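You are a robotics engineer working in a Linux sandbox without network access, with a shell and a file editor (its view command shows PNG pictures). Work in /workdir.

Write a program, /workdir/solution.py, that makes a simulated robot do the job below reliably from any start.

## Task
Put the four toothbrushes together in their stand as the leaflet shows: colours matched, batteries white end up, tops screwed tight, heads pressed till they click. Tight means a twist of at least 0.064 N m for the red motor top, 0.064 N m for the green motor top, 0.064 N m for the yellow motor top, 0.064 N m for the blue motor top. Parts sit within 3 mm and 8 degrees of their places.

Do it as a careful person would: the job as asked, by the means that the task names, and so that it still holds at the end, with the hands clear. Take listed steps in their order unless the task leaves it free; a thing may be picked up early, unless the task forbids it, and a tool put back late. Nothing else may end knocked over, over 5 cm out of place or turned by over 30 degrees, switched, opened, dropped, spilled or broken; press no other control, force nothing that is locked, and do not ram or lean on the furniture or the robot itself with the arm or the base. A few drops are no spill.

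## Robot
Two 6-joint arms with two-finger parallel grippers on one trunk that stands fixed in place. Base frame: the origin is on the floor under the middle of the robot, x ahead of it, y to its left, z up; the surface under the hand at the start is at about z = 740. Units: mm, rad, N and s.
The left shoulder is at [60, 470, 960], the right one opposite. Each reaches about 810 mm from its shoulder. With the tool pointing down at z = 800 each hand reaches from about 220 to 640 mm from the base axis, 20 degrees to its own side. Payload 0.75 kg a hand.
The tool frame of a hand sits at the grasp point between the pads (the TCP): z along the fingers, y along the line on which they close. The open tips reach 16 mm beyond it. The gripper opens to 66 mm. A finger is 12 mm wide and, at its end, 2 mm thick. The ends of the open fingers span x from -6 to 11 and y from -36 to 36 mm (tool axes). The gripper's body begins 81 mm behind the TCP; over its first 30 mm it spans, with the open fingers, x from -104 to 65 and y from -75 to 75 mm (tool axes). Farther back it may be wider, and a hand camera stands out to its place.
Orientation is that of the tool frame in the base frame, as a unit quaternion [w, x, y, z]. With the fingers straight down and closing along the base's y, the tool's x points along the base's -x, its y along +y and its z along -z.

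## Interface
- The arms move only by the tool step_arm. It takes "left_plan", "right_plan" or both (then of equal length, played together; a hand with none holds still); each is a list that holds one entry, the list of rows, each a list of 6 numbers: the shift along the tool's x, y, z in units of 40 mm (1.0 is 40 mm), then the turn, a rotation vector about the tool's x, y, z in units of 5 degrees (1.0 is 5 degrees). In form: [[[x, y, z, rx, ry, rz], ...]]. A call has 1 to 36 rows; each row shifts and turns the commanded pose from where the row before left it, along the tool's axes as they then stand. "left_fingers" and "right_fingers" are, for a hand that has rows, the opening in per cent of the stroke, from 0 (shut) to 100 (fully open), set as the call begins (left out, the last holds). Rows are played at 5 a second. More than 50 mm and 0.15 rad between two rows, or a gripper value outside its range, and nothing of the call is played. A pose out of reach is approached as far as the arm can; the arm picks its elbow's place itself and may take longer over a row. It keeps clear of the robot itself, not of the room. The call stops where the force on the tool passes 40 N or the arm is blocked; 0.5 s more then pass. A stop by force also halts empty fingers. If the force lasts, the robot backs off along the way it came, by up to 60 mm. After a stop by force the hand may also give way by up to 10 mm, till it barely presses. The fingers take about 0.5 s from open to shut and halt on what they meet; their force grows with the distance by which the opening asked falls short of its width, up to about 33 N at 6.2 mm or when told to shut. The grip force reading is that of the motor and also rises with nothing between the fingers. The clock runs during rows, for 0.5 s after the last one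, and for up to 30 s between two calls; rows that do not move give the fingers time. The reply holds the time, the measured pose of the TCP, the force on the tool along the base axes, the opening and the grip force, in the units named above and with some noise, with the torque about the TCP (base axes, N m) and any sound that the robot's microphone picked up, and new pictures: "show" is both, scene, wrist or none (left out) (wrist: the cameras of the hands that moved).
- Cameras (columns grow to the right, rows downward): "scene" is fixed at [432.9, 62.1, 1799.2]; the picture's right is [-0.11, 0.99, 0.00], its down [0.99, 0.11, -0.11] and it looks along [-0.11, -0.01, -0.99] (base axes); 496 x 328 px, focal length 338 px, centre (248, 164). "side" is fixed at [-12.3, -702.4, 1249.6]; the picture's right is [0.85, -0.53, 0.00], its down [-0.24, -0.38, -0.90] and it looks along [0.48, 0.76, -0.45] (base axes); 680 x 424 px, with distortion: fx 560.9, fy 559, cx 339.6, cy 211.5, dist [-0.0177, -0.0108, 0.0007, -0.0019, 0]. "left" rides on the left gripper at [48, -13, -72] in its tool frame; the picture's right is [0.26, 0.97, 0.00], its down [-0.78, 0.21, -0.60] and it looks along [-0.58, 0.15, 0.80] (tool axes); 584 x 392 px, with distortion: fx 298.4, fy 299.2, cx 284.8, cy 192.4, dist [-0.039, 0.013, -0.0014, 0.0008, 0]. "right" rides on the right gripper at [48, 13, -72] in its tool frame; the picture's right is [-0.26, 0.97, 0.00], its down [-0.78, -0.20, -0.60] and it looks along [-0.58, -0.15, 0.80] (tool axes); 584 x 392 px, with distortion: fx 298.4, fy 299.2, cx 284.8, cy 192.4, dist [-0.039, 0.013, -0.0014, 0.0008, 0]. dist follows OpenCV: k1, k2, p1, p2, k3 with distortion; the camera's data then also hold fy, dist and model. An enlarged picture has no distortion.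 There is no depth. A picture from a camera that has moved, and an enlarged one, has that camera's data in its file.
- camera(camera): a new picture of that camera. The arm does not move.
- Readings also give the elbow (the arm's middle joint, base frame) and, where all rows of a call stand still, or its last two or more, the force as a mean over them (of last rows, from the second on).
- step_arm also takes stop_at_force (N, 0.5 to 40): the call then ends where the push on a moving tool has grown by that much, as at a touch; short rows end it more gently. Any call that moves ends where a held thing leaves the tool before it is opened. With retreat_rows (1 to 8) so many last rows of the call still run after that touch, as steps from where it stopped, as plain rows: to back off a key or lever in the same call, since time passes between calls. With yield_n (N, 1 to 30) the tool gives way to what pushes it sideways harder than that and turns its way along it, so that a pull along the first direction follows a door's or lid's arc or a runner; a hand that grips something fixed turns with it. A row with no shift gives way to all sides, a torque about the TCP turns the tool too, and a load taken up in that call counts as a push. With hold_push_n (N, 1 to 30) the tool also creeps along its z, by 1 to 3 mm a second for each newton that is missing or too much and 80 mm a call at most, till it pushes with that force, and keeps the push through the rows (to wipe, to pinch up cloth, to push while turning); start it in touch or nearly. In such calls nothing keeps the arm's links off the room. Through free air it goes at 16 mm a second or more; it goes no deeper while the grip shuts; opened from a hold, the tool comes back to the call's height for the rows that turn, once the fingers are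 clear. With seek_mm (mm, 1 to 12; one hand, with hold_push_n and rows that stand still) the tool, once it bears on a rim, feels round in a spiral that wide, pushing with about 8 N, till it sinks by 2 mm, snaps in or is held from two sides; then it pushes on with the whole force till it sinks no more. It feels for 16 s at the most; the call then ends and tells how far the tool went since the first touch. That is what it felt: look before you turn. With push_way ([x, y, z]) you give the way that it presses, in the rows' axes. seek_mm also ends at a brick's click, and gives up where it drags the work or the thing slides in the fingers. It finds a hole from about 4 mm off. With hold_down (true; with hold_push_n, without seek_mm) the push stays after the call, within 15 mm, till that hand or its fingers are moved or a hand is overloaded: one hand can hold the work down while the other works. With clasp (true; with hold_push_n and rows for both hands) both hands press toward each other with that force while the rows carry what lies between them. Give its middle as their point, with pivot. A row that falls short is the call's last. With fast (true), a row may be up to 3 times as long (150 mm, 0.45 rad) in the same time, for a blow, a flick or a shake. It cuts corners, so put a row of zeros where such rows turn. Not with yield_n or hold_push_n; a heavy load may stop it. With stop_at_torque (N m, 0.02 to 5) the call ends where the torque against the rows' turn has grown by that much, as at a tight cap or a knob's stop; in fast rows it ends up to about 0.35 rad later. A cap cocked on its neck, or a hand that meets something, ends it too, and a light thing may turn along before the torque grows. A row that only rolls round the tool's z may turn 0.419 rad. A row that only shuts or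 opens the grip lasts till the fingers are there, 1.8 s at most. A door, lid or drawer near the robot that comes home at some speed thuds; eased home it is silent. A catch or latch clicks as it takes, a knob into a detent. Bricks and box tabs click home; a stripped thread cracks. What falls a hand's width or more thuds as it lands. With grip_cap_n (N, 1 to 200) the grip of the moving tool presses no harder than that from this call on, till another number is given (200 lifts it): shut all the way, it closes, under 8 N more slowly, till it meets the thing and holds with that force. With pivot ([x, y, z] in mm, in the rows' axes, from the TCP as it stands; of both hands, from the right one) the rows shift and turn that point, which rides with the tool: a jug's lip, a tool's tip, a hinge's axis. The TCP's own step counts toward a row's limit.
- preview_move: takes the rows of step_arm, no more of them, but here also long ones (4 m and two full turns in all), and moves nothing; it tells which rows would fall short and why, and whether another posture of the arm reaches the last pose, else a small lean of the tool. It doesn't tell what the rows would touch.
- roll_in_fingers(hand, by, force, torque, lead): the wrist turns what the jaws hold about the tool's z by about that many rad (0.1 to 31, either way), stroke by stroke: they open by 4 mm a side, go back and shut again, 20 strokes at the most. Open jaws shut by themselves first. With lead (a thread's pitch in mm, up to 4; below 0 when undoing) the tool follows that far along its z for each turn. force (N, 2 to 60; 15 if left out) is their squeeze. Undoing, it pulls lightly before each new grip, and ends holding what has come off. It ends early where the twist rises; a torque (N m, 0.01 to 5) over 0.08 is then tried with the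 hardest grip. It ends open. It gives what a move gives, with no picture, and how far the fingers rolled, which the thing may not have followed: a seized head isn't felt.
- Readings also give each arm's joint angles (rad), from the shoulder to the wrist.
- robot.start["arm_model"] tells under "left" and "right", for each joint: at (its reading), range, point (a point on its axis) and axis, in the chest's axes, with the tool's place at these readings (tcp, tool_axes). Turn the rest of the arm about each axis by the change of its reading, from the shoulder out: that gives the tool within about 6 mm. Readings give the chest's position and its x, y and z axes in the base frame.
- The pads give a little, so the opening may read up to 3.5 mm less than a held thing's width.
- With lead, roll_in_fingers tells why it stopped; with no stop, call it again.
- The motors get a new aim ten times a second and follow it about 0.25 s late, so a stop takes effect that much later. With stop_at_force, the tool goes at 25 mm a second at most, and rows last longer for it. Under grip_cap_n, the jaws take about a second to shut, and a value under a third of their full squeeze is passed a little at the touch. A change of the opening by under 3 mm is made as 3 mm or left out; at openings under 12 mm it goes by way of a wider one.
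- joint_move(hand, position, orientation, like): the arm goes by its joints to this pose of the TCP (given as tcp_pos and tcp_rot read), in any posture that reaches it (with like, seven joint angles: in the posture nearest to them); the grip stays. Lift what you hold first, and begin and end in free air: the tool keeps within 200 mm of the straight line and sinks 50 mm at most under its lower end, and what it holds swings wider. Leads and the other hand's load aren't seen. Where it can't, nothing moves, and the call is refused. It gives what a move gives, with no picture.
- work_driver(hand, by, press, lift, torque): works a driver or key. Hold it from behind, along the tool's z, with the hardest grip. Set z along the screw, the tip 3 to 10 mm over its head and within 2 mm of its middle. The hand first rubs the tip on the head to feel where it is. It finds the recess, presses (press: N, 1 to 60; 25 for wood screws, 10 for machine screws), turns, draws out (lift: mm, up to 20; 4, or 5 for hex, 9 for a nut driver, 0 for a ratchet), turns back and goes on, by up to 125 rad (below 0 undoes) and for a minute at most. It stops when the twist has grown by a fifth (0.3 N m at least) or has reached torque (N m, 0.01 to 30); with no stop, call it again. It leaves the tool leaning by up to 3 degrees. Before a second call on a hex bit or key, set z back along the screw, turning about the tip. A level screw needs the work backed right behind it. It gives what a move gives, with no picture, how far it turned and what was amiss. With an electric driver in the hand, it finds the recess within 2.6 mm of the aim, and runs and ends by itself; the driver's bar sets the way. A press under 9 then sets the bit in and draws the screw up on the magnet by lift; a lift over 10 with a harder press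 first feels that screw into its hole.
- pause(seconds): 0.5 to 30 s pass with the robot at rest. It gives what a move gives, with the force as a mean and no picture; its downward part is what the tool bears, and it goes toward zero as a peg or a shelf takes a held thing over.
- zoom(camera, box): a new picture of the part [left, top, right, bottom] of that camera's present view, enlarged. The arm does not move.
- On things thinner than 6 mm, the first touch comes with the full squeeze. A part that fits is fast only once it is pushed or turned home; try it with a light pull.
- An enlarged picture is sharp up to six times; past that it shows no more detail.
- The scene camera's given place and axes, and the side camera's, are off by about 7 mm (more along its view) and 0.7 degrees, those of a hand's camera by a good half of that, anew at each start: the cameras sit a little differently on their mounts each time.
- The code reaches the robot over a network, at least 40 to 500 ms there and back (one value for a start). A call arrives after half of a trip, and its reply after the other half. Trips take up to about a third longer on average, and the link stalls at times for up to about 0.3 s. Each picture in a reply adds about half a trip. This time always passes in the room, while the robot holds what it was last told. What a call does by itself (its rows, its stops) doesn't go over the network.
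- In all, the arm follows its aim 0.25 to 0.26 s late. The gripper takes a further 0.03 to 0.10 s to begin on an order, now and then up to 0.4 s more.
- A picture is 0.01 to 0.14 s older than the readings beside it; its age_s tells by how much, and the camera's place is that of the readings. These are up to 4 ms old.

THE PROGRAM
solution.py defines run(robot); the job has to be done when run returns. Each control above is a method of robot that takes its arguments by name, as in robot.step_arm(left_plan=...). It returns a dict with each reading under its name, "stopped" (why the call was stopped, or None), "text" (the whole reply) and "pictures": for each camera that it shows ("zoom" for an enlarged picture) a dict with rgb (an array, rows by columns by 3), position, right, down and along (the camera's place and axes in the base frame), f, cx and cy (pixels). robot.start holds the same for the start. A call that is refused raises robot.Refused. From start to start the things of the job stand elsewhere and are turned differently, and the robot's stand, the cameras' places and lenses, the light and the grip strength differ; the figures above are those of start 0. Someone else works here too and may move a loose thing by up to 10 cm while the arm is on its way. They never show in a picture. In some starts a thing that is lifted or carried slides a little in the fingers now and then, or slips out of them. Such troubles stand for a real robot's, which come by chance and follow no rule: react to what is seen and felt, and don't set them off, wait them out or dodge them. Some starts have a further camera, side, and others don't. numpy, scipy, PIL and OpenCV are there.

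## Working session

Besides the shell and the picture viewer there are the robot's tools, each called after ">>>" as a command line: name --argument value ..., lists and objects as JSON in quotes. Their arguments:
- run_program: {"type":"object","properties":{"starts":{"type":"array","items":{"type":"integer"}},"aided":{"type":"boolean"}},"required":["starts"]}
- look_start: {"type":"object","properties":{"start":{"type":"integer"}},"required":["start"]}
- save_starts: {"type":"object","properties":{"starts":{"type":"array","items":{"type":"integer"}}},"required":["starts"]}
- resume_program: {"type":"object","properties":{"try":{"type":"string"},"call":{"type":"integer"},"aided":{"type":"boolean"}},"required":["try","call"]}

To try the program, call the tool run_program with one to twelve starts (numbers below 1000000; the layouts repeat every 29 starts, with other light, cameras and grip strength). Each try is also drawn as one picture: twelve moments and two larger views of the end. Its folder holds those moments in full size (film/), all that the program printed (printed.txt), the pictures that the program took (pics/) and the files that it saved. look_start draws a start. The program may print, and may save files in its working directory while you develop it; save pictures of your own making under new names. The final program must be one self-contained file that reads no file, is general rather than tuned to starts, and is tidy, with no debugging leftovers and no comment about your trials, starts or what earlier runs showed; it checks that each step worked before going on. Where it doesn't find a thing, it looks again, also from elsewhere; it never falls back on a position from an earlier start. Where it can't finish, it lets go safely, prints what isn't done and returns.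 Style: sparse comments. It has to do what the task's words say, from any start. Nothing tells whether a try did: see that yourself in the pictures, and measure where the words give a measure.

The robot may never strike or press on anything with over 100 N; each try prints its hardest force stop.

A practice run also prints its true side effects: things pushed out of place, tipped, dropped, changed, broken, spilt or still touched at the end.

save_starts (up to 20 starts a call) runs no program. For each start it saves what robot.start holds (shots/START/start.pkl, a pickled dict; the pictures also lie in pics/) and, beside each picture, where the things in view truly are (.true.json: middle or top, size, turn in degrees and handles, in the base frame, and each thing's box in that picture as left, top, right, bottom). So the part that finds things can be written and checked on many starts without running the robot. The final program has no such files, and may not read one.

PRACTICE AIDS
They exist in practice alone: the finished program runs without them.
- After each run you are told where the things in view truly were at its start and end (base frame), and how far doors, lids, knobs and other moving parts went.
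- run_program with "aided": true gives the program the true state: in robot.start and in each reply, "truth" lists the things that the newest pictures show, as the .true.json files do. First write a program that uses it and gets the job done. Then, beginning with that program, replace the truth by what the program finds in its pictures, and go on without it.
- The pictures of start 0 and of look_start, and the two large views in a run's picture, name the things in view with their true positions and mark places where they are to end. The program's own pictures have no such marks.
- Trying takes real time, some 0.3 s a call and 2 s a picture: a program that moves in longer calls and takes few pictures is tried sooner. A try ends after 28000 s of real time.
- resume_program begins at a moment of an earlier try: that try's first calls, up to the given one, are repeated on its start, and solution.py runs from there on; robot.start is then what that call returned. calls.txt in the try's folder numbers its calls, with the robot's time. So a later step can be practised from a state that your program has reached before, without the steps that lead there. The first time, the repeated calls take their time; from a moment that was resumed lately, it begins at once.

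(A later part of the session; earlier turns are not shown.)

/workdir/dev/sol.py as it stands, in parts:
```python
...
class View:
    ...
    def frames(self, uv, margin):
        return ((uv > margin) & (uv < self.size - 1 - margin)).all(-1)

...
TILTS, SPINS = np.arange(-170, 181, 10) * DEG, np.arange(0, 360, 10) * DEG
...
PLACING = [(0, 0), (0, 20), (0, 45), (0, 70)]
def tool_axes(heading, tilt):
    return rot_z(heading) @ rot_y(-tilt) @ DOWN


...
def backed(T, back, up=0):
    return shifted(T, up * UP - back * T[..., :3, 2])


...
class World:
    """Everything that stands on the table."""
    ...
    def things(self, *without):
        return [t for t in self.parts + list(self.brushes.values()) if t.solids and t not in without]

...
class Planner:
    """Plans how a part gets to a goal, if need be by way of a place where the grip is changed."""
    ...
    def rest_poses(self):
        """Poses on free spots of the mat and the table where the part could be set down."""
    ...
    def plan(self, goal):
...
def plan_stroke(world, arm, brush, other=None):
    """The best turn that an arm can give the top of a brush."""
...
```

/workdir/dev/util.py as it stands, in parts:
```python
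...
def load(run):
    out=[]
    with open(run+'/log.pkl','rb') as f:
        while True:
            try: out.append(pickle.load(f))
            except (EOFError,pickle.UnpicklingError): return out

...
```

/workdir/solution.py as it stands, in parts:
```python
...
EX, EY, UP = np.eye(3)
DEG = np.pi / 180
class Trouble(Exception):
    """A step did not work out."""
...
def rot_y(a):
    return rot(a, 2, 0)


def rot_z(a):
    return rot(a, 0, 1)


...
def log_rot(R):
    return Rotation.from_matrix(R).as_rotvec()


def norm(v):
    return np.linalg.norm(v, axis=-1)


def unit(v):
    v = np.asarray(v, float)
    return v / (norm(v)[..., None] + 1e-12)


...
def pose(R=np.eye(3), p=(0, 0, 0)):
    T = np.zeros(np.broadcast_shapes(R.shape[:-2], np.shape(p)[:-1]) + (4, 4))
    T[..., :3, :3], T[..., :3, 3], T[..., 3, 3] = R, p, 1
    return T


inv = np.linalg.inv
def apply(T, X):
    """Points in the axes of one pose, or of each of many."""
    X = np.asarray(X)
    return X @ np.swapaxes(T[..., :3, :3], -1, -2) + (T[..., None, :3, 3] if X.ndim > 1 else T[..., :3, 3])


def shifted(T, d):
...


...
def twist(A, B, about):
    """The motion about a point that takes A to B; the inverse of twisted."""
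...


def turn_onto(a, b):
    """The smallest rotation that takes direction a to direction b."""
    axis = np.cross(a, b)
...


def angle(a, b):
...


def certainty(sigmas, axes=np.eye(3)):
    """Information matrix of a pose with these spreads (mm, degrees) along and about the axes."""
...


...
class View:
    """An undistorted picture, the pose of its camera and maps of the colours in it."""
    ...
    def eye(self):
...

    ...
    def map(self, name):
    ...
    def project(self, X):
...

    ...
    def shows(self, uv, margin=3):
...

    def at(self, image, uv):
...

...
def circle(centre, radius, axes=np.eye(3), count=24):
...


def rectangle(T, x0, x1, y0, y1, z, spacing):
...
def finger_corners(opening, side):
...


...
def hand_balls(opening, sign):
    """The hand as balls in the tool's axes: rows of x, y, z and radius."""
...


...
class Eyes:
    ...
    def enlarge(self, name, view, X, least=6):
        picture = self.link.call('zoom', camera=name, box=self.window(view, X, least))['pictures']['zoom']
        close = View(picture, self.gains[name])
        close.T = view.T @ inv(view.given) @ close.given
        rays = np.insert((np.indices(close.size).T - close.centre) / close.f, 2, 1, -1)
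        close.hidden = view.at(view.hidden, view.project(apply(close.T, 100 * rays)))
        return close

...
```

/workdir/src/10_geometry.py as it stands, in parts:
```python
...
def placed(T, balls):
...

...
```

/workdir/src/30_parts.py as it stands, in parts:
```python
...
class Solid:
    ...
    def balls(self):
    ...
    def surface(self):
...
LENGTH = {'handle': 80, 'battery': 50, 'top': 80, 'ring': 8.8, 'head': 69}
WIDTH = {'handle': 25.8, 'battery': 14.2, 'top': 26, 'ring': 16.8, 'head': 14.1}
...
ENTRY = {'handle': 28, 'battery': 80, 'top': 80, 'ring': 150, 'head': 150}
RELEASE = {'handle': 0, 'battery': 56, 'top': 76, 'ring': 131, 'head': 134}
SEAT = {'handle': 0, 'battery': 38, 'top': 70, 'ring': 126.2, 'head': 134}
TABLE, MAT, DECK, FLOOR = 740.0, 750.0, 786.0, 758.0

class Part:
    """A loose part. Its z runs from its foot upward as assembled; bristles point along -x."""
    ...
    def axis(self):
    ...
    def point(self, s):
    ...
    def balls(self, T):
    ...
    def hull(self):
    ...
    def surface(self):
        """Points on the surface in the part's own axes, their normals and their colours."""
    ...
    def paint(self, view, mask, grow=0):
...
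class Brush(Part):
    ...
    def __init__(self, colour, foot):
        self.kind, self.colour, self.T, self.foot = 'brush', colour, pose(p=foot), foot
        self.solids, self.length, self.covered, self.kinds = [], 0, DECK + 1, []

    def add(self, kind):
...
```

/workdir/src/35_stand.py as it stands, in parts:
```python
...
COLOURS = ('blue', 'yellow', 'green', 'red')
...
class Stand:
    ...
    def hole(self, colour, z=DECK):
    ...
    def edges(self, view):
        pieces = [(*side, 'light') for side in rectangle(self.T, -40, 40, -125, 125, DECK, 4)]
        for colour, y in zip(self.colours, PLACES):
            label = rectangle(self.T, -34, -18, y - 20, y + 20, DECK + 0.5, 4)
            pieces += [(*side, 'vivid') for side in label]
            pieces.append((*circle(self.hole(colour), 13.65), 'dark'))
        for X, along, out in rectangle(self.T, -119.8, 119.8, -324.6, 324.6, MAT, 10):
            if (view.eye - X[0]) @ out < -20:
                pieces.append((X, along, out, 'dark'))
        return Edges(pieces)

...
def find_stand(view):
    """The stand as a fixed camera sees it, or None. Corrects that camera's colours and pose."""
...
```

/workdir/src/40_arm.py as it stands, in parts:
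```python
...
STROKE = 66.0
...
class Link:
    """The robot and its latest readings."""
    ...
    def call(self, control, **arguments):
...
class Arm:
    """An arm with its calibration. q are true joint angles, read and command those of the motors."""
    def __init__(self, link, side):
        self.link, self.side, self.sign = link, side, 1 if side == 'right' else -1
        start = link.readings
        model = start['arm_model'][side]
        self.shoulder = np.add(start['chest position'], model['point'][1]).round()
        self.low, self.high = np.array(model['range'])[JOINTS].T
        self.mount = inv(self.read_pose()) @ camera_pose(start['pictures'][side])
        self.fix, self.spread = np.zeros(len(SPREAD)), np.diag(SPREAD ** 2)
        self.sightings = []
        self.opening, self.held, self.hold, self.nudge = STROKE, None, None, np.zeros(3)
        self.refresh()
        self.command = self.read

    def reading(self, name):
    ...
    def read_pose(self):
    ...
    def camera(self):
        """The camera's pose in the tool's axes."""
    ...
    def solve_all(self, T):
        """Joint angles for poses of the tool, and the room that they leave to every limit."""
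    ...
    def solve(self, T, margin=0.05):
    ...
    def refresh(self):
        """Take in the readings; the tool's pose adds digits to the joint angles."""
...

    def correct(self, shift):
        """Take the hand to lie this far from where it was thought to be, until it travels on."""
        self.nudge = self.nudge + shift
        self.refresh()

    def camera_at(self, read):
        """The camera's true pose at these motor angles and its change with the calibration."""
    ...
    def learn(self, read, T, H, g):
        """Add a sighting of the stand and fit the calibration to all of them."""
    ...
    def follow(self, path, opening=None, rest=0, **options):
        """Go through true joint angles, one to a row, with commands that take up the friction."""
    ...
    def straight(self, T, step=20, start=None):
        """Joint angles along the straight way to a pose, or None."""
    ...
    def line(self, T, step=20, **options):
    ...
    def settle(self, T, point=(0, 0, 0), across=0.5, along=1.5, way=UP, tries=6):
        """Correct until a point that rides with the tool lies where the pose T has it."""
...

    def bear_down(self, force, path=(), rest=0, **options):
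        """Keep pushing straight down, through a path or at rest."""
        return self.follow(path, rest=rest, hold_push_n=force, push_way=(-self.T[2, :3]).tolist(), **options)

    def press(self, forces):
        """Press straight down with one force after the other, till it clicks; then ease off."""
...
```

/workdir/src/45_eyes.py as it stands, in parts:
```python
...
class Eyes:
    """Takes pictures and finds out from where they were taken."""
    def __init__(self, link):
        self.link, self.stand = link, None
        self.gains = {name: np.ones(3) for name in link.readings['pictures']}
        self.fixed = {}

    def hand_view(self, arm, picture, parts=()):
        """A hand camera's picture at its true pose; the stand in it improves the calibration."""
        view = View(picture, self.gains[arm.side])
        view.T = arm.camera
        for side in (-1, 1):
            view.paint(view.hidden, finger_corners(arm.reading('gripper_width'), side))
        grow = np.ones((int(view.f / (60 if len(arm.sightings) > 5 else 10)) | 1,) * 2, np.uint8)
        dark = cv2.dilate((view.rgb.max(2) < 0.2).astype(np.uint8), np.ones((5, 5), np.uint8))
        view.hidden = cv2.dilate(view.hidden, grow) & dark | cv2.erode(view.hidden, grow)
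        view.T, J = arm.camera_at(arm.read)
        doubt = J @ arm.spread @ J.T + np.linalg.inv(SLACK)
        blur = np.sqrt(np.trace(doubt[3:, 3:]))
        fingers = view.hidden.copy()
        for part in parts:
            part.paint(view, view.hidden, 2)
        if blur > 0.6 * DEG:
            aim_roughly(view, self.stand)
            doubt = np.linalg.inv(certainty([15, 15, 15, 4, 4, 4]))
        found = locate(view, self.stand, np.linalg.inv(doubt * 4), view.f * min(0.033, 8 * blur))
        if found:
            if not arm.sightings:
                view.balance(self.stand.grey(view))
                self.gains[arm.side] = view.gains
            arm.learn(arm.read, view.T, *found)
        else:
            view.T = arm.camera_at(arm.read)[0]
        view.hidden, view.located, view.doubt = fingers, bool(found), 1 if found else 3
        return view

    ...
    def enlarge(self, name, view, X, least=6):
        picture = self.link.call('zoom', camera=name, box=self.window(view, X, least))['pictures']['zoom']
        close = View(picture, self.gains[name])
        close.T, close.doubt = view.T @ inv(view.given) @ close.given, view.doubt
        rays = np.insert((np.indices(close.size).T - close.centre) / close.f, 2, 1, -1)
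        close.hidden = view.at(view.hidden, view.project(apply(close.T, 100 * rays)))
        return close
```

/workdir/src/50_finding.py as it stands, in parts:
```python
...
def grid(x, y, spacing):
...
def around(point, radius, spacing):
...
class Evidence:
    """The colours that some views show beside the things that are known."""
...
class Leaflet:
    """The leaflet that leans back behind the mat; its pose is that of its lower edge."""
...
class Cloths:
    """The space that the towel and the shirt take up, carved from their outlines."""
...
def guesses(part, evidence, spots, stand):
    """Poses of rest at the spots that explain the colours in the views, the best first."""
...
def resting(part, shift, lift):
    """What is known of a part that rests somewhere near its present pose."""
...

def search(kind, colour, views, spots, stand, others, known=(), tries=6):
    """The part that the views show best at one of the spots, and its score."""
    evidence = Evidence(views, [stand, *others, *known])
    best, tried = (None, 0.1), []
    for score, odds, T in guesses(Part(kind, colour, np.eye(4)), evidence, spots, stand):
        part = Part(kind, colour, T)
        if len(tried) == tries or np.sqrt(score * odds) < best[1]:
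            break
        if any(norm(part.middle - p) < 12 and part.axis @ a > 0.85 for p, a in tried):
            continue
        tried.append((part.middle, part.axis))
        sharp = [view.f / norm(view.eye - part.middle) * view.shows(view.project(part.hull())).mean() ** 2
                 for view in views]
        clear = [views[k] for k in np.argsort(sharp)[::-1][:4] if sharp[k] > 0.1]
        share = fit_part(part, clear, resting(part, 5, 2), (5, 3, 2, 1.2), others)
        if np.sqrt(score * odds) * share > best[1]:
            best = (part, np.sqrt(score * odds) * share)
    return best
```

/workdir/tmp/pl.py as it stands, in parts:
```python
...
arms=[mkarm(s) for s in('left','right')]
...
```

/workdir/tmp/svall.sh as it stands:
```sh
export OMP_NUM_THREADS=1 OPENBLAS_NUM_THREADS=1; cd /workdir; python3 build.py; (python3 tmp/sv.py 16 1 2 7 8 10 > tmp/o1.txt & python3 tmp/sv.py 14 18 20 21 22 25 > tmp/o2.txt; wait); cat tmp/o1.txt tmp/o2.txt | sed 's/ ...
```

```bash
cd /workdir
python3 - <<'EOF'
s=open('/workdir/src/45_eyes.py').read()
s=s.replace('''        self.fixed = {}
''','''
    def fixed_views(self, name):
        """Enlarged views of the table from a fixed camera. The first call also finds the stand."""
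        picture = self.link.call('camera', camera=name)['pictures'][name]
        whole = View(picture, self.gains[name])
        middle = self.enlarge(name, whole, np.array([[x, y, MAT] for x in (300, 560) for y in (-220, 320)]))
        stand = find_stand(middle)
        if stand is None:
            raise Trouble(f'the {name} camera does not show the stand')
        self.stand, self.gains[name] = self.stand or stand, middle.gains
        whole = View(picture, middle.gains)
        whole.T = self.stand.T @ inv(stand.T) @ middle.T @ inv(middle.given) @ whole.given
        tiles = [apply(self.stand.T, [[x + i, y + j, MAT + 20] for i in (-125, 125) for j in (-160, 160)])
                 for x, y in ((-80, -300), (-80, 0), (-80, 300), (130, -300), (130, 300))]
        return [self.enlarge(name, whole, tile) for tile in tiles]
''')
s=s.replace('''            arm.learn(arm.read, view.T, *found)
''','''            arm.learn(arm.read, view.T, *found)
            arm.correct((view.T @ inv(arm.camera) - arm.T)[:3, 3])
''')
s=s.replace('''        else:
            view.T = arm.camera_at(arm.read)[0]
''','''        view.T = arm.camera_at(arm.read)[0] if not found else view.T
''')
s=s.replace("        view.T = arm.camera_at(arm.read)[0] if not found else view.T\n","        else:\n            view.T = arm.camera_at(arm.read)[0]\n")
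s=s.replace("close.T, close.doubt = view.T @ inv(view.given) @ close.given, view.doubt","close.T = view.T @ inv(view.given) @ close.given\n        close.doubt, close.located = view.doubt, view.located")
open('/workdir/src/45_eyes.py','w').write(s)
s=open('/workdir/src/35_stand.py').read()
s=s.replace("rectangle(self.T, -119.8, 119.8, -324.6, 324.6, MAT, 10)","rectangle(self.T, -119.8, 119.8, -324.6, 324.6, MAT, 6)")
open('/workdir/src/35_stand.py','w').write(s)
s=open('/workdir/src/40_arm.py').read()
s=s.replace('''    def correct(self''','''    def balls(self, opening=0):
        """The hand and what it holds, in the tool's axes."""
        hand = hand_balls(max(self.reading('gripper_width'), opening), self.sign)
        return np.vstack([hand, self.held.balls(self.hold)]) if self.held else hand

    def aim(self, target, distance, R, down=-0.25):
        """The pose with these axes from which the camera sees the target ahead of the fingers."""
        C = self.camera
        return pose(R, target - R @ (distance * C[:3, :3] @ unit([0, down, 1]) + C[:3, 3]))

    def correct(self''')
s=s.replace('''    def bear_down(''','''    def close(self, width, force=200):
        self.follow([], opening=0, rest=3, grip_cap_n=force)
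        if not self.grips(width):
            raise Trouble('the fingers did not close on the part')

    def grips(self, width):
        return -3.5 < self.reading('gripper_width') - width < 1.5

    def open(self, opening):
        self.held = None
        self.follow([], opening=opening, rest=2)

    def bear_down(''')
open('/workdir/src/40_arm.py','w').write(s)
EOF
cat > src/60_handling.py <<'EOF'


# ---------------------------------------------------------------- moving about and handling parts

PARK = np.array([0, -0.8, 2, 0, 1.5, 0])
# changes of shoulder and elbow that take the hand up and in
RAISES = [np.array([0, -a, b, 0, 0, 0]) for a, b in
          ((0.04, 0), (0.12, 0), (0.2, 0), (0.3, 0.15), (0.42, 0.15), (0.6, 0.4))]
# views in the stand's axes for the left arm: x, y, distance, heading, tilt, roll
CALIBRATION = [(0, 60, 330, 40, 20, -40), (0, 90, 260, 45, 15, -95), (0, 60, 260, 45, 10, 15),
               (0, 60, 260, -20, 45, 20), (0, 30, 260, 70, 35, -40), (0, -30, 280, 30, 50, -30),
               (0, 30, 220, 0, 25, -80), (0, -40, 240, 40, 15, 30)]
SURVEY = [(-140, -20, 310, 80, 15, 0), (-80, 60, 320, 45, 0, 0), (-150, 250, 300, -50, 5, 0),
          (-60, 270, 320, 0, -5, 0), (110, 280, 320, 35, 15, 0), (110, 280, 340, -20, 20, 0)]
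LOOSE = ([(kind, colour) for kind in ('top', 'handle') for colour in COLOURS] + [('battery', 'purple')] * 4
         + [('head', 'cyan')] * 4 + [('ring', colour) for colour in COLOURS])


class Hands:
    """Both arms, their eyes and what they know of the table."""

    def __init__(self, robot):
        self.link = Link(robot)
        self.arms = [Arm(self.link, side) for side in ('left', 'right')]
        self.eyes = Eyes(self.link)
        self.world, self.loose, self.stale, self.surveys = None, list(LOOSE), True, 0

    def other(self, arm):
        return self.arms[arm is self.arms[0]]

    def room(self, arm, poses, opening=0, skip=()):
        other = self.other(arm)
        return self.world.room(np.array(poses), arm.balls(opening), [arm.held, *skip],
                               placed(other.T, other.balls()))

    def swing(self, arm, q, **options):
        """Go to a posture over everything that is in the way."""
        arm.correct(-arm.nudge)
        best = (np.inf,)
        for i, j in sorted(np.ndindex(len(RAISES), len(RAISES)), key=sum):
            stops = [arm.q, arm.q + RAISES[i], q + RAISES[j], q][i == 0:]
            stops[0] = arm.q
            path = [p for a, b in zip(stops, stops[1:]) for p in arm.swing(b, a)]
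            fine = np.linspace([arm.q] + path[:-1], path, 3)[1:].swapaxes(0, 1).reshape(-1, 6)
            poses = np.array([arm.T] + [arm.tool(p) for p in fine])
            room = self.room(arm, poses, options.get('opening', 0))
            gone = np.r_[0, np.cumsum(norm(np.diff(poses[:, :3, 3], axis=0)))]
            lack = (np.min([room[0] + 0.2 * gone, room[-1] + 0.2 * (gone[-1] - gone)], 0).clip(None, 22) - room).max()
            if lack < best[0] - 1 and ((arm.low < fine) & (fine < arm.high + 0.05))[:, 1:3].all():
                best = (lack, path, room.min() - min(room[0], room[-1], 2))
            if lack < 2:
                break
        if len(best) == 1 or best[2] < 0:
            raise Trouble('no free way was found')
        return arm.follow(best[1], **options)

    def travel(self, arm, T, alone=True, **options):
        q = arm.solve(T, 0.01)
        if q is None:
            raise Trouble('a pose is out of reach')
        if alone:
            self.park(self.other(arm))
        return self.swing(arm, q, **options)

    def park(self, arm):
        if np.abs(arm.q - PARK).max() > 0.15:
            self.swing(arm, PARK)

    def withdraw(self, arm, skip=(), distance=45, prefer=UP):
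        """Back out along the straight way that leaves the most room."""
        ways = [prefer, UP, -arm.T[:3, 2], *unit(UP + circle(0, 0.4, count=8)[0]), *unit(UP + circle(0, 1, count=8)[0])]
        rooms = [self.room(arm, shifted(arm.T, np.outer([0.15, 0.3, 0.5, 0.75, 1], way) * distance), skip=skip)
                 .clip(None, 6).mean() + 1.5 * way @ prefer for way in ways]
        for k in np.argsort(rooms)[::-1]:
            path = arm.straight(shifted(arm.T, distance * ways[k]), 12)
            if path:
                return arm.follow(path)

    def view(self, arm, reply):
        return self.eyes.hand_view(arm, reply['pictures'][arm.side], self.world.things())

    def tour(self, arm, stations, turn=0):
        views = []
        for x, y, distance, heading, tilt, roll in stations:
            R = tool_axes(arm.sign * (heading + turn) * DEG, tilt * DEG) @ rot_z(-arm.sign * roll * DEG)
            T = arm.aim(apply(self.world.stand.T, [x, -arm.sign * y, DECK - 8]), distance, R)
            if arm.solve(T) is not None and T[2, 3] > FLOOR + 120:
                try:
                    views.append(self.view(arm, self.travel(arm, T, opening=STROKE, rest=2, show='wrist')))
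                except Trouble:
                    continue
        return views

    def calibrate(self):
        for arm in self.arms:
            arm.follow(arm.swing(PARK))
        self.scene_views()
        self.world = World(self.eyes.stand)
        for arm in self.arms:
            for turn in (0, 15, -15):
                if len(arm.sightings) < 6:
                    self.tour(arm, CALIBRATION, turn)
            if len(arm.sightings) < 6:
                raise Trouble(f'the {arm.side} hand does not see the stand')

    def scene_views(self):
        for name in ['scene', 'scene'] + ['side'] * ('side' in self.eyes.gains):
            try:
                return self.eyes.fixed_views(name)
            except Trouble:
                continue
        if self.world is None:
            raise Trouble('the stand is not to be seen')
        return []

    def survey(self):
        """Find all loose parts afresh, each time from somewhat other places."""
        world, turn = self.world, (0, 18, -18)[self.surveys % 3]
        views = [view for arm in self.arms[::-1] for view in self.tour(arm, SURVEY, turn)]
        for arm in self.arms:
            self.park(arm)
        views += self.scene_views()
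        world.leaflet, world.cloths = world.leaflet or Leaflet(views, world.stand), Cloths(views)
        spots = grid((200, 780), (-520, 620), 4)
        spots = spots[world.cloths.distance(spots + TABLE * UP) > 8]
        world.parts, self.stale, self.surveys = [], False, self.surveys + 1
        for kind, colour in self.loose:
            part, _ = search(kind, colour, views, spots, world.stand, world.things(), [world.leaflet])
            if part:
                part.T = shifted(part.T, -world.stand.distance(part.hull()).min() * UP)
                world.parts.append(part)

    def refind(self, part, view, radius, spacing, least):
        """Seek a part near its last place in one view."""
        found, score = search(part.kind, part.colour, [view], around(part.middle, radius, spacing),
                              self.world.stand, self.world.things(part), guess=part)
        if score > least:
            part.T = found.T
        return score > least

    def audit(self, view, but):
        """Make sure that the loose parts in a view are still where they were."""
        for part in self.world.parts:
            X, normals, names = part.surface()
            own = (names == part.colour) & (apply(part.T, X)[:, 2] > part.middle[2] - 6)
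            uv = view.project(apply(part.T, X[own]))
            if part is not but and view.shows(uv, 15).all() and norm(view.eye - part.middle) < 400:
                evidence = Evidence([view], self.world.things(part))
                spots = around(part.T[:3, 3], 6, 3) + part.T[2, 3] * UP
                shown = evidence.share(part.colour, spots, X[own] @ part.T[:3, :3].T).max()
                seen = view.at(evidence.free[0], uv).mean()
                hides_itself = part.kind == 'battery' and abs(unit(view.eye - part.middle) @ part.axis) > 0.9
                if seen > 0.8 and shown < 0.05 and not hides_itself and not self.refind(part, view, 120, 4, 0.4):
                    self.stale = True
                    raise Trouble(f'the {part} has been moved')

    def measure(self, arm, part, view):
        """Measure a loose part and its neighbours in a hand's view. False if it lies elsewhere."""
        world = self.world
        close = self.eyes.enlarge(arm.side, view, swollen(part.hull(), 13))
        if not self.refind(part, close, 18, 2, 0.3):
            if not self.refind(part, view, 130, 4, 0.3):
                self.stale = True
                raise Trouble(f'the {part} is not where it was')
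            return False
        fit_part(part, [close], resting(part, 2, 1.5), (1.5, 0.8, 0.5), world.things())
        sunk = np.clip(-world.stand.distance(part.hull()).min(), -4, 4) * UP
        part.T, view.T = shifted(part.T, sunk), shifted(view.T, sunk)
        arm.correct(sunk)
        self.audit(view, part)
        for other in world.parts:
            if other is not part and norm(other.middle - part.middle) < 100:
                trial = copy(other)
                if fit_part(trial, [view], resting(trial, 3, 0.3), (5, 3, 1.5, 1), world.things(other)) > 0.55:
                    other.T = trial.T
        return True

    def take(self, part, goal, avoid=()):
        """Pick up a part with a grasp that suits the goal, or a place where the grip can be changed."""
        move = Planner(self.world, self.arms, part, avoid).plan(goal)
        for attempt in range(5):
            arm = move.arm
            view = self.view(arm, self.travel(arm, self.standoff(part, move), opening=move.opening,
                                              rest=2, show='wrist'))
            measured = self.measure(arm, part, view)
            move = Planner(self.world, [arm] if attempt > 1 and measured else self.arms, part, avoid).plan(goal)
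            way = twist(arm.T, self.standoff(part, move), arm.T[:3, 3])
            if measured and move.arm is arm and norm(way[:3]) < 35 and norm(way[3:]) < 25 * DEG:
                break
        else:
            raise Trouble(f'no grasp of the {part} was settled on')
        T = part.T @ move.take
        if norm(way[:3]) > 4 or norm(way[3:]) > 3 * DEG:
            arm.line(backed(self.standoff(part, move), -8), 10, opening=move.opening)
        arm.line(backed(T, 7), 10, opening=move.opening, rest=1)
        arm.settle(backed(T, 7), across=1, along=2.5, way=T[:3, 2], tries=3)
        arm.line(T, 4, rest=1)
        arm.settle(T, across=1.2, along=1.3, tries=3)
        arm.close(WIDTH[part.kind])
        hold = shifted(inv(move.give), apply(inv(arm.T), T[:3, 3]) * [1, 0, 1])
        arm.held, arm.hold = part, hold
        arm.refresh()
        self.withdraw(arm)
        return move

    def standoff(self, part, move):
        T = part.T @ move.take
        proud = 16 - apply(inv(T), part.hull())[:, 2].min()
        for back in np.arange(proud + 26, 0, -8):
            if move.arm.solve(backed(T, back), 0.03) is not None:
                break
        return backed(T, back)

    def see_held(self, arm, close, others=()):
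        """Measure how a part sits in the fingers."""
        part = arm.held
        if not arm.grips(WIDTH[part.kind]):
            raise Trouble(f'the {part} has slipped')
        tool, best = close.T @ inv(close.given) @ arm.read_pose() @ arm.mount @ inv(arm.camera), (0.25, None)
        for slide, tip in ((0, 0), (-7, 0), (7, 0), (0, -14), (0, 14), (-7, -14), (-7, 14), (0, -28), (0, 28)):
            trial = Part(part.kind, part.colour, tool @ pose(rot_y(tip * DEG)) @ arm.hold @ pose(p=slide * UP))
            prior = certainty([3, 1, 3, 1.5, 6, 1.5], tool[:3, :3])
            share = fit_part(trial, [close], prior, (4, 2.5, 1.5, 0.8, 0.5), others)
            if share > best[0] + 0.03:
                best = (share, trial.T)
            if share > 0.7:
                break
        if best[1] is None:
            raise Trouble(f'the {part} is not seen in the fingers')
        arm.hold = inv(tool) @ best[1]
        arm.refresh()

    def set_down(self, arm, goal, opening):
        part = arm.held
        reply = self.travel(arm, shifted(goal @ inv(arm.hold), 40 * UP), rest=2, show='wrist')
        view = self.view(arm, reply)
        self.audit(view, part)
        self.see_held(arm, self.eyes.enlarge(arm.side, view, swollen(part.hull(), 10)))
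        T = goal @ inv(arm.hold)
        arm.line(shifted(T, 25 * UP), 8)
        arm.line(shifted(T, 4 * UP), 8)
        arm.bear_down(1.5, rest=7)
        arm.open(opening)
        part.T = shifted(goal, (part.middle - apply(goal, part.length / 2 * UP)) * [1, 1, 0])
        self.withdraw(arm, prefer=-arm.T[:3, 2])

    def put_away(self, arm):
        """Set down whatever a hand holds, on the handiest free spot."""
        part, opening = arm.held, WIDTH[arm.held.kind] + 10
        goals = np.array([T @ pose(rot_z(SPINS)) for T in Planner(self.world, [arm], part).rest_poses()])
        goals = goals.reshape(-1, 4, 4)
        cost = self.world.cost(arm, goals @ inv(arm.hold), opening, PLACING, [part])
        if cost.min() == np.inf:
            raise Trouble(f'there is no place for the {part}')
        self.set_down(arm, goals[cost.argmin()], opening)

    def let_go(self):
        """Bring both hands to a safe, empty state, whatever has happened."""
        for arm in sorted(self.arms, key=lambda arm: -arm.T[2, 3]):
            for _ in range(3):
                try:
                    if arm.held and not arm.grips(WIDTH[arm.held.kind]) and arm.reading('gripper_width') < 4:
                        arm.held, self.stale = None, True
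                    if not arm.held and arm.opening == 0:
                        arm.open(arm.reading('gripper_width') + 9)
                    if self.room(arm, [arm.T])[0] < 12:
                        self.withdraw(arm, prefer=UP if arm.held else -arm.T[:3, 2])
                    if arm.held:
                        self.put_away(arm)
                    break
                except Trouble:
                    self.stale = True


def swollen(X, margin):
    return X + margin * unit(X - X.mean(0))
EOF
cat > src/70_job.py <<'EOF'


# ---------------------------------------------------------------- the job

class Job(Hands):
    """The steps of the leaflet."""

    def upright(self, brush, height):
        return pose(self.world.stand.T[:3, :3], brush.foot + height * UP)

    def on(self, brush, height):
        """The pose of a part at a height on a brush that may lean a little."""
        return pose(turn_onto(UP, brush.axis) @ self.world.stand.T[:3, :3], brush.point(height))

    def see_brush(self, arm, brush, close):
        """Measure how a brush leans in its hole. Without the stand in sight, it also places the hand."""
        if not brush.solids:
            return
        trial, others = copy(brush), self.world.things(brush)
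        loose = 0.3 if close.located else 2.5
        prior = certainty([loose + 0.3, loose + 0.3, loose, 1.5, 1.5, 8])
        arm_of = np.block([[np.eye(3), np.cross(np.eye(3), brush.foot + 14 * UP - brush.middle).T],
                           [np.zeros((3, 3)), np.eye(3)]])
        if fit_part(trial, [close], arm_of.T @ prior @ arm_of, (5, 3, 1.5, 0.8, 0.5), others) < 0.3:
            raise Trouble(f'the {brush} is not seen')
        off = (brush.foot + 14 * UP - trial.point(14)) * (not close.located)
        brush.T, close.T = shifted(trial.T, off), shifted(close.T, off)
        arm.correct(off)

    def sight(self, arm, brush, reply, height):
        """Measure a brush and the part that the hand holds over it, in one picture."""
        view = self.view(arm, reply)
        X = swollen(np.array([brush.point(height - 45), brush.point(height)]), 5)[:, None] + circle(0, 17)[0]
        X = np.vstack([*X, swollen(arm.held.hull(), 6)] if arm.held else X)
        close = self.eyes.enlarge(arm.side, view, X[view.frames(view.project(X), -20)] if arm.held else X)
        if arm.held:
            self.see_held(arm, close, [brush] if brush.solids else [])
        self.see_brush(arm, brush, close)
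        return close

    def height(self, arm, brush):
        return (arm.held.point(0) - brush.point(0)) @ brush.axis

    def insert(self, arm, brush):
        """Bring the held part over its brush and down into it, or onto it."""
        kind = arm.held.kind
        entry, enough = ENTRY[kind], ENTRY[kind] - {'top': 2.2, 'head': 2.5, 'handle': 24}.get(kind, 12)

        def over(gap):
            return self.on(brush, entry + gap) @ inv(arm.hold)

        clear = max(brush.length - entry, 0)
        self.sight(arm, brush, self.travel(arm, over(clear + 24), rest=2, show='wrist'), entry)
        for attempt in range(5):
            arm.line(over(clear + 14), 6)
            self.sight(arm, brush, arm.line(over(clear + 7), 4, rest=2, show='wrist'), entry)
            arm.line(over(clear + 4), 3, rest=1)
            arm.settle(over(clear + 3), arm.hold[:3, 3], across=0.8 if clear else 0.45, along=2)
            if clear:
                arm.line(over(3.5), 3, rest=1)
                arm.settle(over(3), arm.hold[:3, 3], across=0.45, along=2)
            arm.bear_down(2.5, rest=5 + (entry - SEAT[kind] if kind != 'battery' else 30) // 3)
            if self.height(arm, brush) > enough and (attempt or kind in ('handle', 'top')):
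                arm.bear_down(4, rest=3, seek_mm=4 if kind in ('handle', 'top') else 2.5)
            if not arm.grips(WIDTH[kind]):
                raise Trouble(f'the {arm.held} has slipped')
            if self.height(arm, brush) < enough:
                return
            arm.line(shifted(arm.T, (entry + clear + 12 - self.height(arm, brush)) * UP), 5)
        raise Trouble(f'the {arm.held} does not go in')

    def inspect(self, arm, brush, kind):
        """Look at a brush from aside. Gives the newest part on it as it is seen, or None."""
        target = brush.point(SEAT[kind] + LENGTH[kind] * 0.6)
        R = tool_axes(np.arange(-90, 91, 15) * DEG, np.array([[10], [20], [30], [45]]) * DEG).reshape(-1, 3, 3)
        T = np.array([arm.aim(target, distance, axes) for axes in R for distance in (165, 200)])
        way = np.abs(arm.solve_all(T)[0] - arm.q).max(-1)
        cost = self.world.cost(arm, T, 45, [(0, 0), (0, -15)]) + way + np.abs(T[:, 0, 1]) * 2
        view = self.view(arm, self.travel(arm, T[cost.argmin()], opening=45, rest=2, show='wrist'))
        part = Part(kind, brush.colour if kind not in ('battery', 'head') else dict(LOOSE)[kind],
                    self.on(brush, SEAT[kind]))
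        close = self.eyes.enlarge(arm.side, view, swollen(np.vstack([part.hull(), brush.point(SEAT[kind] - 25)]), 14))
        part.covered, best = FLOOR + (ENTRY[kind] + 1 if kind in ('handle', 'battery') else 0), (0.3, None)
        for lift in (0, 6, 12):
            trial = copy(part)
            trial.T = shifted(part.T, lift * UP)
            share = fit_part(trial, [close], certainty([1.5, 1.5, 2, 1.5, 1.5, 15]), (4, 2.5, 1.5, 0.8, 0.5),
                             self.world.things(brush))
            best = max(best, (share - lift / 100, trial), key=lambda fit: fit[0])
        return best[1]

    def turn_top(self, brush, stroke, force, alone=True):
        """Take the top of a brush and turn it clockwise, one stroke each time that this is resumed."""
        arm, opening = stroke.arm, WIDTH['top'] + 10
        first = pose(p=brush.foot) @ stroke.poses[0]
        self.sight(arm, brush, self.travel(arm, backed(first, 60), alone, opening=opening, rest=2, show='wrist'),
                   SEAT['top'] + 45)
        poses = pose(turn_onto(UP, brush.axis), brush.point(0)) @ stroke.poses
        path = list(arm.solve_all(poses)[0])
        arm.line(backed(poses[0], 2), 10, rest=1)
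        while True:
            arm.settle(poses[0], across=1.5, along=4, tries=3)
            arm.close(WIDTH['top'], force)
            arm.bear_down(3, thinned(path, arm.q - path[0]))
            arm.open(opening)
            yield stroke.sweep
            arm.follow(thinned(path[::-1]), rest=1)

    def run_down(self, brush):
        """Screw a top down with one hand; at the end the handle turns along."""
        stroke = min((plan_stroke(self.world, arm, brush) for arm in self.arms), key=by_cost)
        if stroke.poses is None:
            return
        turned = 0
        for sweep in self.turn_top(brush, stroke, 200):
            turned += sweep
            if turned > 5.5 * np.pi:
                break
        self.withdraw(stroke.arm, distance=55, prefer=-stroke.arm.T[:3, 2])

    def tighten(self, brush):
        """Hold the handle and turn the top till it sinks no more and the fingers slip on it."""
        holder, hold, stroke = plan_hold(self.world, self.arms, brush)
        reply = self.travel(holder, backed(pose(p=brush.foot) @ hold, 55), opening=WIDTH['handle'] + 8,
                            rest=2, show='wrist')
        self.sight(holder, brush, reply, SEAT['top'] + 25)
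        T = pose(turn_onto(UP, brush.axis), brush.point(0)) @ hold
        holder.line(backed(T, 22), 10, rest=1)
        holder.settle(backed(T, 22), across=1.2, along=3, way=T[:3, 2], tries=3)
        holder.line(T, 8, rest=1)
        holder.settle(T, across=1, along=2.5, way=T[:3, 2], tries=3)
        holder.close(WIDTH['handle'])
        top = Part('top', brush.colour, self.on(brush, SEAT['top']))
        before, turned, total = self.top_height(holder, top), 0, 0
        for sweep in self.turn_top(brush, stroke, 15, alone=False):
            turned, total = turned + sweep, total + sweep
            if turned > 80 * DEG:
                now = self.top_height(holder, top)
                tight = before - now < 0.4 * PITCH * turned / (2 * np.pi) and holder.grips(WIDTH['handle'])
                before, turned = now, 0
                if tight or total > 10 * np.pi:
                    break
        self.withdraw(stroke.arm, distance=55, prefer=-stroke.arm.T[:3, 2])
        self.park(stroke.arm)
        holder.open(WIDTH['handle'] + 8)
        self.withdraw(holder, distance=55, prefer=-holder.T[:3, 2])
        if not tight or now > FLOOR + SEAT['top'] + 3.5:
            raise Trouble(f'the {top} is not tight')

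    def top_height(self, holder, top):
        """The height of the top's foot as the hand that holds the handle sees it."""
        holder.refresh()
        picture = self.link.call('camera', camera=holder.side)['pictures'][holder.side]
        view = self.eyes.plain_view(holder, picture)
        close = self.eyes.enlarge(holder.side, view, swollen(top.hull()[:64], 10))
        if fit_part(top, [close], certainty([1, 1, 4, 0.5, 0.5, 1]), (6, 3, 1.5, 0.8, 0.5)) < 0.25:
            raise Trouble(f'the {top} is not seen')
        return top.point(0)[2]

    def choose(self, kind, brush):
        """The loose part that goes on a brush next."""
        for _ in range(3):
            if self.stale:
                self.survey()
            parts = [p for p in self.world.parts if p.kind == kind and p.colour not in set(COLOURS) - {brush.colour}]
            if parts:
                side = np.sign(brush.foot[1] - self.world.stand.T[1, 3])
                return max(parts, key=lambda part: side * part.middle[1])
            self.stale = True
        raise Trouble(f'no {kind} for the {brush} is to be found')

    def mount(self, kind, brush, avoid):
        """Put the next part on a brush, and see that it is there."""
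        part = self.choose(kind, brush)
        for _ in range(4):
            move = self.take(part, self.upright(brush, RELEASE[kind]), avoid)
            if move.final:
                break
            self.set_down(move.arm, move.goal, move.opening)
        else:
            raise Trouble(f'no grip on the {part} suits its place')
        arm = move.arm
        avoid.append(move.take)
        self.insert(arm, brush)
        if kind == 'head':
            arm.press(range(8, 33, 4))
        arm.open(move.opening)
        self.withdraw(arm, distance=40)
        seen = self.inspect(arm, brush, kind)
        if seen is None or not -3 < seen.point(0)[2] - FLOOR - SEAT[kind] < (8.5 if kind == 'top' else 2.5):
            self.stale = seen is None
            part.T = part.T if seen is None else seen.T
            raise Trouble(f'the {part} is not in its place')
        self.world.parts.remove(part)
        self.loose.remove((part.kind, part.colour))
        brush.add(kind)

    def attempt(self, step, *arguments, tries=6):
        for count in range(tries):
            try:
                return step(*arguments)
            except Trouble as trouble:
                print(f'Trying again: {trouble}.' if count + 1 < tries else f'Giving up: {trouble}.')
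                self.let_go()
        raise Trouble('a step failed every time')

    def hardship(self, kind, brush):
        try:
            return Planner(self.world, self.arms, self.choose(kind, brush)).plan(self.upright(brush, RELEASE[kind])).cost
        except Trouble:
            return np.inf

    def assemble(self):
        brushes = [self.world.brushes[self.world.stand.colours[k]] for k in (0, 3, 2, 1)]
        for kind in SEAT:
            while waiting := [brush for brush in brushes if kind not in brush.kinds]:
                brush = waiting[0]
                if self.hardship(kind, brush) > 12:
                    brush = min(waiting, key=lambda brush: self.hardship(kind, brush))
                self.attempt(self.mount, kind, brush, [])
                if kind == 'top':
                    self.attempt(self.run_down, brush)
                    self.attempt(self.tighten, brush)
                    brush.tight = True

    def report(self):
        for brush in self.world.brushes.values() if self.world else ():
            missing = [kind for kind in SEAT if kind not in brush.kinds] + ['tightening'] * (not brush.tight)
            if missing:
                print(f'Not done on the {brush}: {", ".join(missing)}.')


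def thinned(path, offset=0):
    """A path with as few rows as its turns allow."""
    step = 4 if np.abs(np.diff(path, axis=0))[:, :5].max() < 0.01 else 1
    return [q + offset for q in path[step:-1:step] + path[-1:]]


def run(robot):
    job = Job(robot)
    try:
        job.calibrate()
        job.assemble()
        print('All four toothbrushes are put together.')
    except Trouble as trouble:
        print(f'Stopped: {trouble}.')
        job.report()
    for arm in job.arms if job.world else ():
        try:
            job.park(arm)
        except Trouble as trouble:
            print(f'The {arm.side} arm stays where it is: {trouble}.')
EOF
python3 - <<'EOF'
s=open('/workdir/src/45_eyes.py').read()
a=s.index("    def hand_view"); b=s.index("        doubt = J @")
s=s[:a]+'''    def plain_view(self, arm, picture):
        """A hand camera's picture at the pose that the calibration gives, with the fingers masked."""
        view = View(picture, self.gains[arm.side])
        view.T = arm.camera
        for side in (-1, 1):
            view.paint(view.hidden, finger_corners(arm.reading('gripper_width'), side))
        grow = np.ones((int(view.f / (60 if len(arm.sightings) > 5 else 10)) | 1,) * 2, np.uint8)
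        dark = cv2.dilate((view.rgb.max(2) < 0.2).astype(np.uint8), np.ones((5, 5), np.uint8))
        view.hidden = cv2.dilate(view.hidden, grow) & dark | cv2.erode(view.hidden, grow)
        view.T, view.doubt = arm.camera_at(arm.read)[0], 3
        return view

    def hand_view(self, arm, picture, parts):
        """The same, placed by the stand where that is in sight, which also improves the calibration."""
        view, J = self.plain_view(arm, picture), arm.camera_at(arm.read)[1]
'''+s[b:]
s=s.replace("""        close.T = view.T @ inv(view.given) @ close.given
""","""        close.T = view.T @ inv(view.given) @ close.given
        close.turn = inv(view.given) @ close.given
""")
open('/workdir/src/45_eyes.py','w').write(s)
s=open('/workdir/src/60_handling.py').read()
s=s.replace("close.T @ inv(close.given) @ arm.read_pose() @ arm.mount @ inv(arm.camera)","close.T @ inv(arm.camera @ close.turn)")
open('/workdir/src/60_handling.py','w').write(s)
s=open('/workdir/src/30_parts.py').read()
s=s.replace("self.solids, self.length, self.covered, self.kinds = [], 0, DECK + 1, []","self.solids, self.length, self.covered = [], 0, DECK + 1\n        self.kinds, self.tight = [], False")
s=s.replace("TABLE, MAT, DECK, FLOOR =","PITCH = 2.0\nTABLE, MAT, DECK, FLOOR =")
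open('/workdir/src/30_parts.py','w').write(s)
s=open('/workdir/src/50_finding.py').read()
s=s.replace("others, known=(), tries=6):","others, known=(), guess=None):")
s=s.replace('''    for score, odds, T in guesses(Part(kind, colour, np.eye(4)), evidence, spots, stand):
        part = Part(kind, colour, T)
        if len(tried) == tries or np.sqrt(score * odds) < best[1]:''','''    found = guesses(Part(kind, colour, np.eye(4)), evidence, spots, stand)
    if guess and found and norm(apply(found[0][2], guess.length / 2 * UP) - guess.middle) < 20:
        found.insert(0, (found[0][0], found[0][1], guess.T))
    for score, odds, T in found:
        part = Part(kind, colour, T)
        if len(tried) == (6 if kind != 'ring' else 10) or np.sqrt(score * odds) < best[1]:''')
s=s.replace('''        if any(norm(part.middle - p) < 12 and part.axis @ a > 0.85 for p, a in tried):
            continue
        tried.append((part.middle, part.axis))
''','''        if any(norm(part.middle - p) < 12 and part.axis @ a > 0.85 for p, a in tried[bool(guess):]):
            continue
        tried.append((part.middle, part.axis))
''')
open('/workdir/src/50_finding.py','w').write(s)
EOF
cat > dev/log.py <<'EOF'
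import pickle as _pk, os as _os, time as _time, sys as _sys, builtins as _bi, traceback as _tb
np.set_printoptions(precision=1,suppress=True,linewidth=220)
START=int(_os.getcwd().split('start')[-1].split('_')[0])
_logf=open('log.pkl','wb'); _txt=open('log.txt','w'); NCALL=[0]; _t0=_time.time(); NOW=[0]; LAST={}; DEPTH=[0]; JOB=[None]; TRUTH={}
def rec(kind,**d): _pk.dump(dict(kind=kind,n=NCALL[0],**d),_logf); _logf.flush()
def _f(x):
    if isinstance(x,(float,np.floating)): return f'{x:.2f}'
    if isinstance(x,Arm): return x.side
    return str(x)
def say(*a): _bi.print(f'[{NCALL[0]} {NOW[0]:.0f}s]'+' '*DEPTH[0],*map(_f,a),file=_txt,flush=True)
def print(*a): say('PRINT',*a); _bi.print(f'[{NCALL[0]}]',*a)
_call=Link.call
def _logged(self,control,**kw):
    r=_call(self,control,**kw); NCALL[0]+=1; NOW[0]=r.get('time_s',NOW[0])
    f=sorted(_os.listdir('pics'),key=lambda n:(int(n.split('_')[0]),n))[-1] if r['pictures'] else None
    for p in r['pictures'].values(): p['file']=LAST['file']='pics/'+f
    rec('call',name=control,kw=kw,r={k:v for k,v in r.items() if k!='pictures'},file=f,wall=_time.time()-_t0)
    for t in r.get('truth') or []: TRUTH[t['name']]=t
    LAST['truth']=r.get('truth') or LAST.get('truth',[])
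    extra=[x[:150] for x in r['text'].split('\n') if not x.startswith(('left_','right_','time_s','chest','left joints','right joints','pictures','truth'))]
    if control not in('zoom','camera') and extra: say('>',extra)
    return r
Link.call=_logged
def _wrap(cls,name,before=None,after=None):
    f=getattr(cls,name)
    def g(self,*a,**k):
        s=before(self,*a,**k) if before else None; DEPTH[0]+=1
        try: r=f(self,*a,**k)
        except Trouble as e: say('!!',name,e); raise
        finally: DEPTH[0]-=1
        if after: after(self,r,s,*a,**k)
        return r
    setattr(cls,name,g)
_vi=View.__init__
def _view_init(self,picture,gains): _vi(self,picture,gains); self.file=picture.get('file')
View.__init__=_view_init
def keep(tag,v,parts,**k):
    rec('fit',tag=tag,file=v.file,T=v.T,gains=v.gains,hidden=np.packbits(v.hidden>0),parts=[copy(p) for p in parts if p is not None and p.solids],**k)
def _hv(self,v,pred,arm,*a,**k):
    d=twist(pred,v.T,arm.T[:3,3]); LAST['view']=v
    rec('view',file=v.file,side=arm.side,T=v.T,pred=pred,located=v.located,gains=v.gains,tool=arm.T,read=arm.read,width=arm.reading('gripper_width'),camera=arm.camera,fix=arm.fix)
    say('view',v.file[5:-4],'innov' if v.located else 'unlocated',*([d[:3],'nudge',arm.nudge] if v.located else []))
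_wrap(Eyes,'hand_view',lambda s,arm,*a,**k:arm.camera_at(arm.read)[0],_hv)
_wrap(Eyes,'enlarge',None,lambda s,r,*a,**k:LAST.update(close=r))
_fit=fit_part
def fit_part(part,*a,**k):
    r=_fit(part,*a,**k); LAST.setdefault('shares',[]).append(round(float(r),2)); return r
def shares(): return LAST.pop('shares',[])
def tilt(p): return round(angle(p.axis,UP)/DEG)
def gdesc(G): return round(np.arctan2(-G[2,0],-G[2,2])/DEG)
def near_truth(p):
    c=[t for t in LAST.get('truth',[]) if p.kind in t['name'] and (p.kind in('battery','head') or p.colour in t['name'])]
    if not c: return ''
    t=min(c,key=lambda t:norm(t['centre']-p.middle)); return f"TRUE {t['centre']} t{t['tilt']} y{t['yaw']}"
def snapshot(job):
    d={k:v for k,v in job.__dict__.items()}; link=job.link; rb,rd=link.robot,link.readings; link.robot=link.readings=None
    _pk.dump(d,open(f'state_{NCALL[0]}.pkl','wb')); link.robot,link.readings=rb,rd
def _mount(s,kind,brush,*a): say('=== MOUNT',kind,brush); snapshot(s)
_wrap(Job,'mount',_mount)
for _n in('run_down','tighten'): _wrap(Job,_n,lambda s,b,n=_n:(say('===',n,b),snapshot(s)))
for _n in('let_go','put_away','set_down','insert'): _wrap(Job,_n,lambda s,*a,n=_n,**k:say(n))
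_wrap(Job,'survey',lambda s:say('survey'),lambda s,r,_:(shares(),say('found',len(s.world.parts),'of',len(s.loose),*[f'{p}{p.middle.round().astype(int)}t{tilt(p)}' for p in s.world.parts]),rec('world',world=s.world)))
_wrap(Planner,'plan',None,lambda s,m,*a:say('plan',s.part,m.arm,'cost',m.cost,'take',gdesc(m.take),'give',gdesc(m.give),'open',m.opening,'tip s',apply(m.take,16*UP)[2],'' if m.final else f'STAGE {m.goal[:3,3]} {m.goal[:3,2]}'))
_wrap(Job,'measure',lambda s,arm,p,v:(p.middle,shares()),lambda s,r,o,arm,p,v:(say('measure',p,r,'moved',p.middle-o[0],'tilt',tilt(p),'nudge',arm.nudge,shares()[:8],near_truth(p)),keep('measure',LAST['close'],[p],truth=near_truth(p))))
_wrap(Job,'refind',None,lambda s,r,_,p,v,rad,*a:say('refind',p,r,p.middle) if rad>50 else None)
_wrap(Job,'see_held',lambda s,arm,c,*a:(arm.hold,shares(),keep('held0',c,[arm.held])),lambda s,r,o,arm,c,*a:(say('held','foot',arm.hold[:3,3]-o[0][:3,3],'turn',log_rot(arm.hold[:3,:3]@o[0][:3,:3].T)/DEG,shares()),keep('held',c,[arm.held])))
_wrap(Job,'see_brush',lambda s,arm,b,c:shares(),lambda s,r,o,arm,b,c:(say('brush off',b.point(14)-b.foot-14*UP,'lean',b.axis[:2]/DEG,'nudge',arm.nudge,shares()),keep('brush',c,[b,arm.held])) if b.solids else None)
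_wrap(Job,'inspect',lambda s,*a:shares(),lambda s,r,o,arm,b,kind:(say('inspect',kind,r and r.point(0)-b.foot-SEAT[kind]*UP,r and log_rot(r.T[:3,:3])/DEG,shares(),r and near_truth(r)),keep('inspect',LAST['close'],[r])))
_wrap(Job,'top_height',lambda s,*a:shares(),lambda s,r,o,h,t:(say('top z',r,shares(),near_truth(t)),keep('topz',LAST['close'],[t])))
_wrap(Arm,'settle',lambda s,T,*a,**k:(NCALL[0],twist(s.T,T,s.T[:3,3])[:3]),lambda s,r,o,T,*a,**k:say('settle',o[1],'->',twist(s.T,T,s.T[:3,3])[:3],'miss',r,'n',NCALL[0]-o[0]))
def _bd(s,r,T,force,path=(),**k):
    say('bear',force,k.get('seek_mm',''),'moved',s.T[:3,3]-T[:3,3],*(['foot',s.held.point(0)-FLOOR*UP] if s.held else []),'F',s.reading('wrist_force'),'Tq',s.reading('wrist_torque'))
_wrap(Arm,'bear_down',lambda s,*a,**k:s.T,_bd)
_wrap(Arm,'press',lambda s,f:s.T,lambda s,r,T,f:say('press',r,s.T[:3,3]-T[:3,3]))
_wrap(Arm,'close',None,lambda s,r,*a:say('closed',s.reading('gripper_width'),s.reading('grip_force')))
_ps=plan_hold
def plan_hold(*a):
    h,G,s=_ps(*a); say('hold',h,gdesc(G),G[2,3],'turn',gdesc(s.poses[0]),s.sweep/DEG,s.cost); return h,G,s
_run=run; _init=Job.__init__; RESUME=_os.environ.get('X') or (open('/workdir/tmp/resume.txt').read().split() if _os.path.exists('/workdir/tmp/resume.txt') else None)
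def run(robot):
    if robot.start['time_s']>0:
        def init(self,robot):
            self.__dict__.update(_pk.load(open(RESUME[0],'rb'))); self.link.robot,self.link.readings=robot,robot.start; NCALL[0]=int(RESUME[0].split('_')[-1][:-4])
        Job.__init__=init; Job.calibrate=lambda s:None
    try: _run(robot)
    except Exception: say(_tb.format_exc()); raise
    finally: say('END wall',_time.time()-_t0,'cpu',_time.process_time())
EOF
python3 build.py log.py && python3 -c "import ast;ast.parse(open('solution.py').read())" && python3 -m pyflakes solution.py 2>/dev/null | head; python3 --version
```

```text
Python 3.13.15
```

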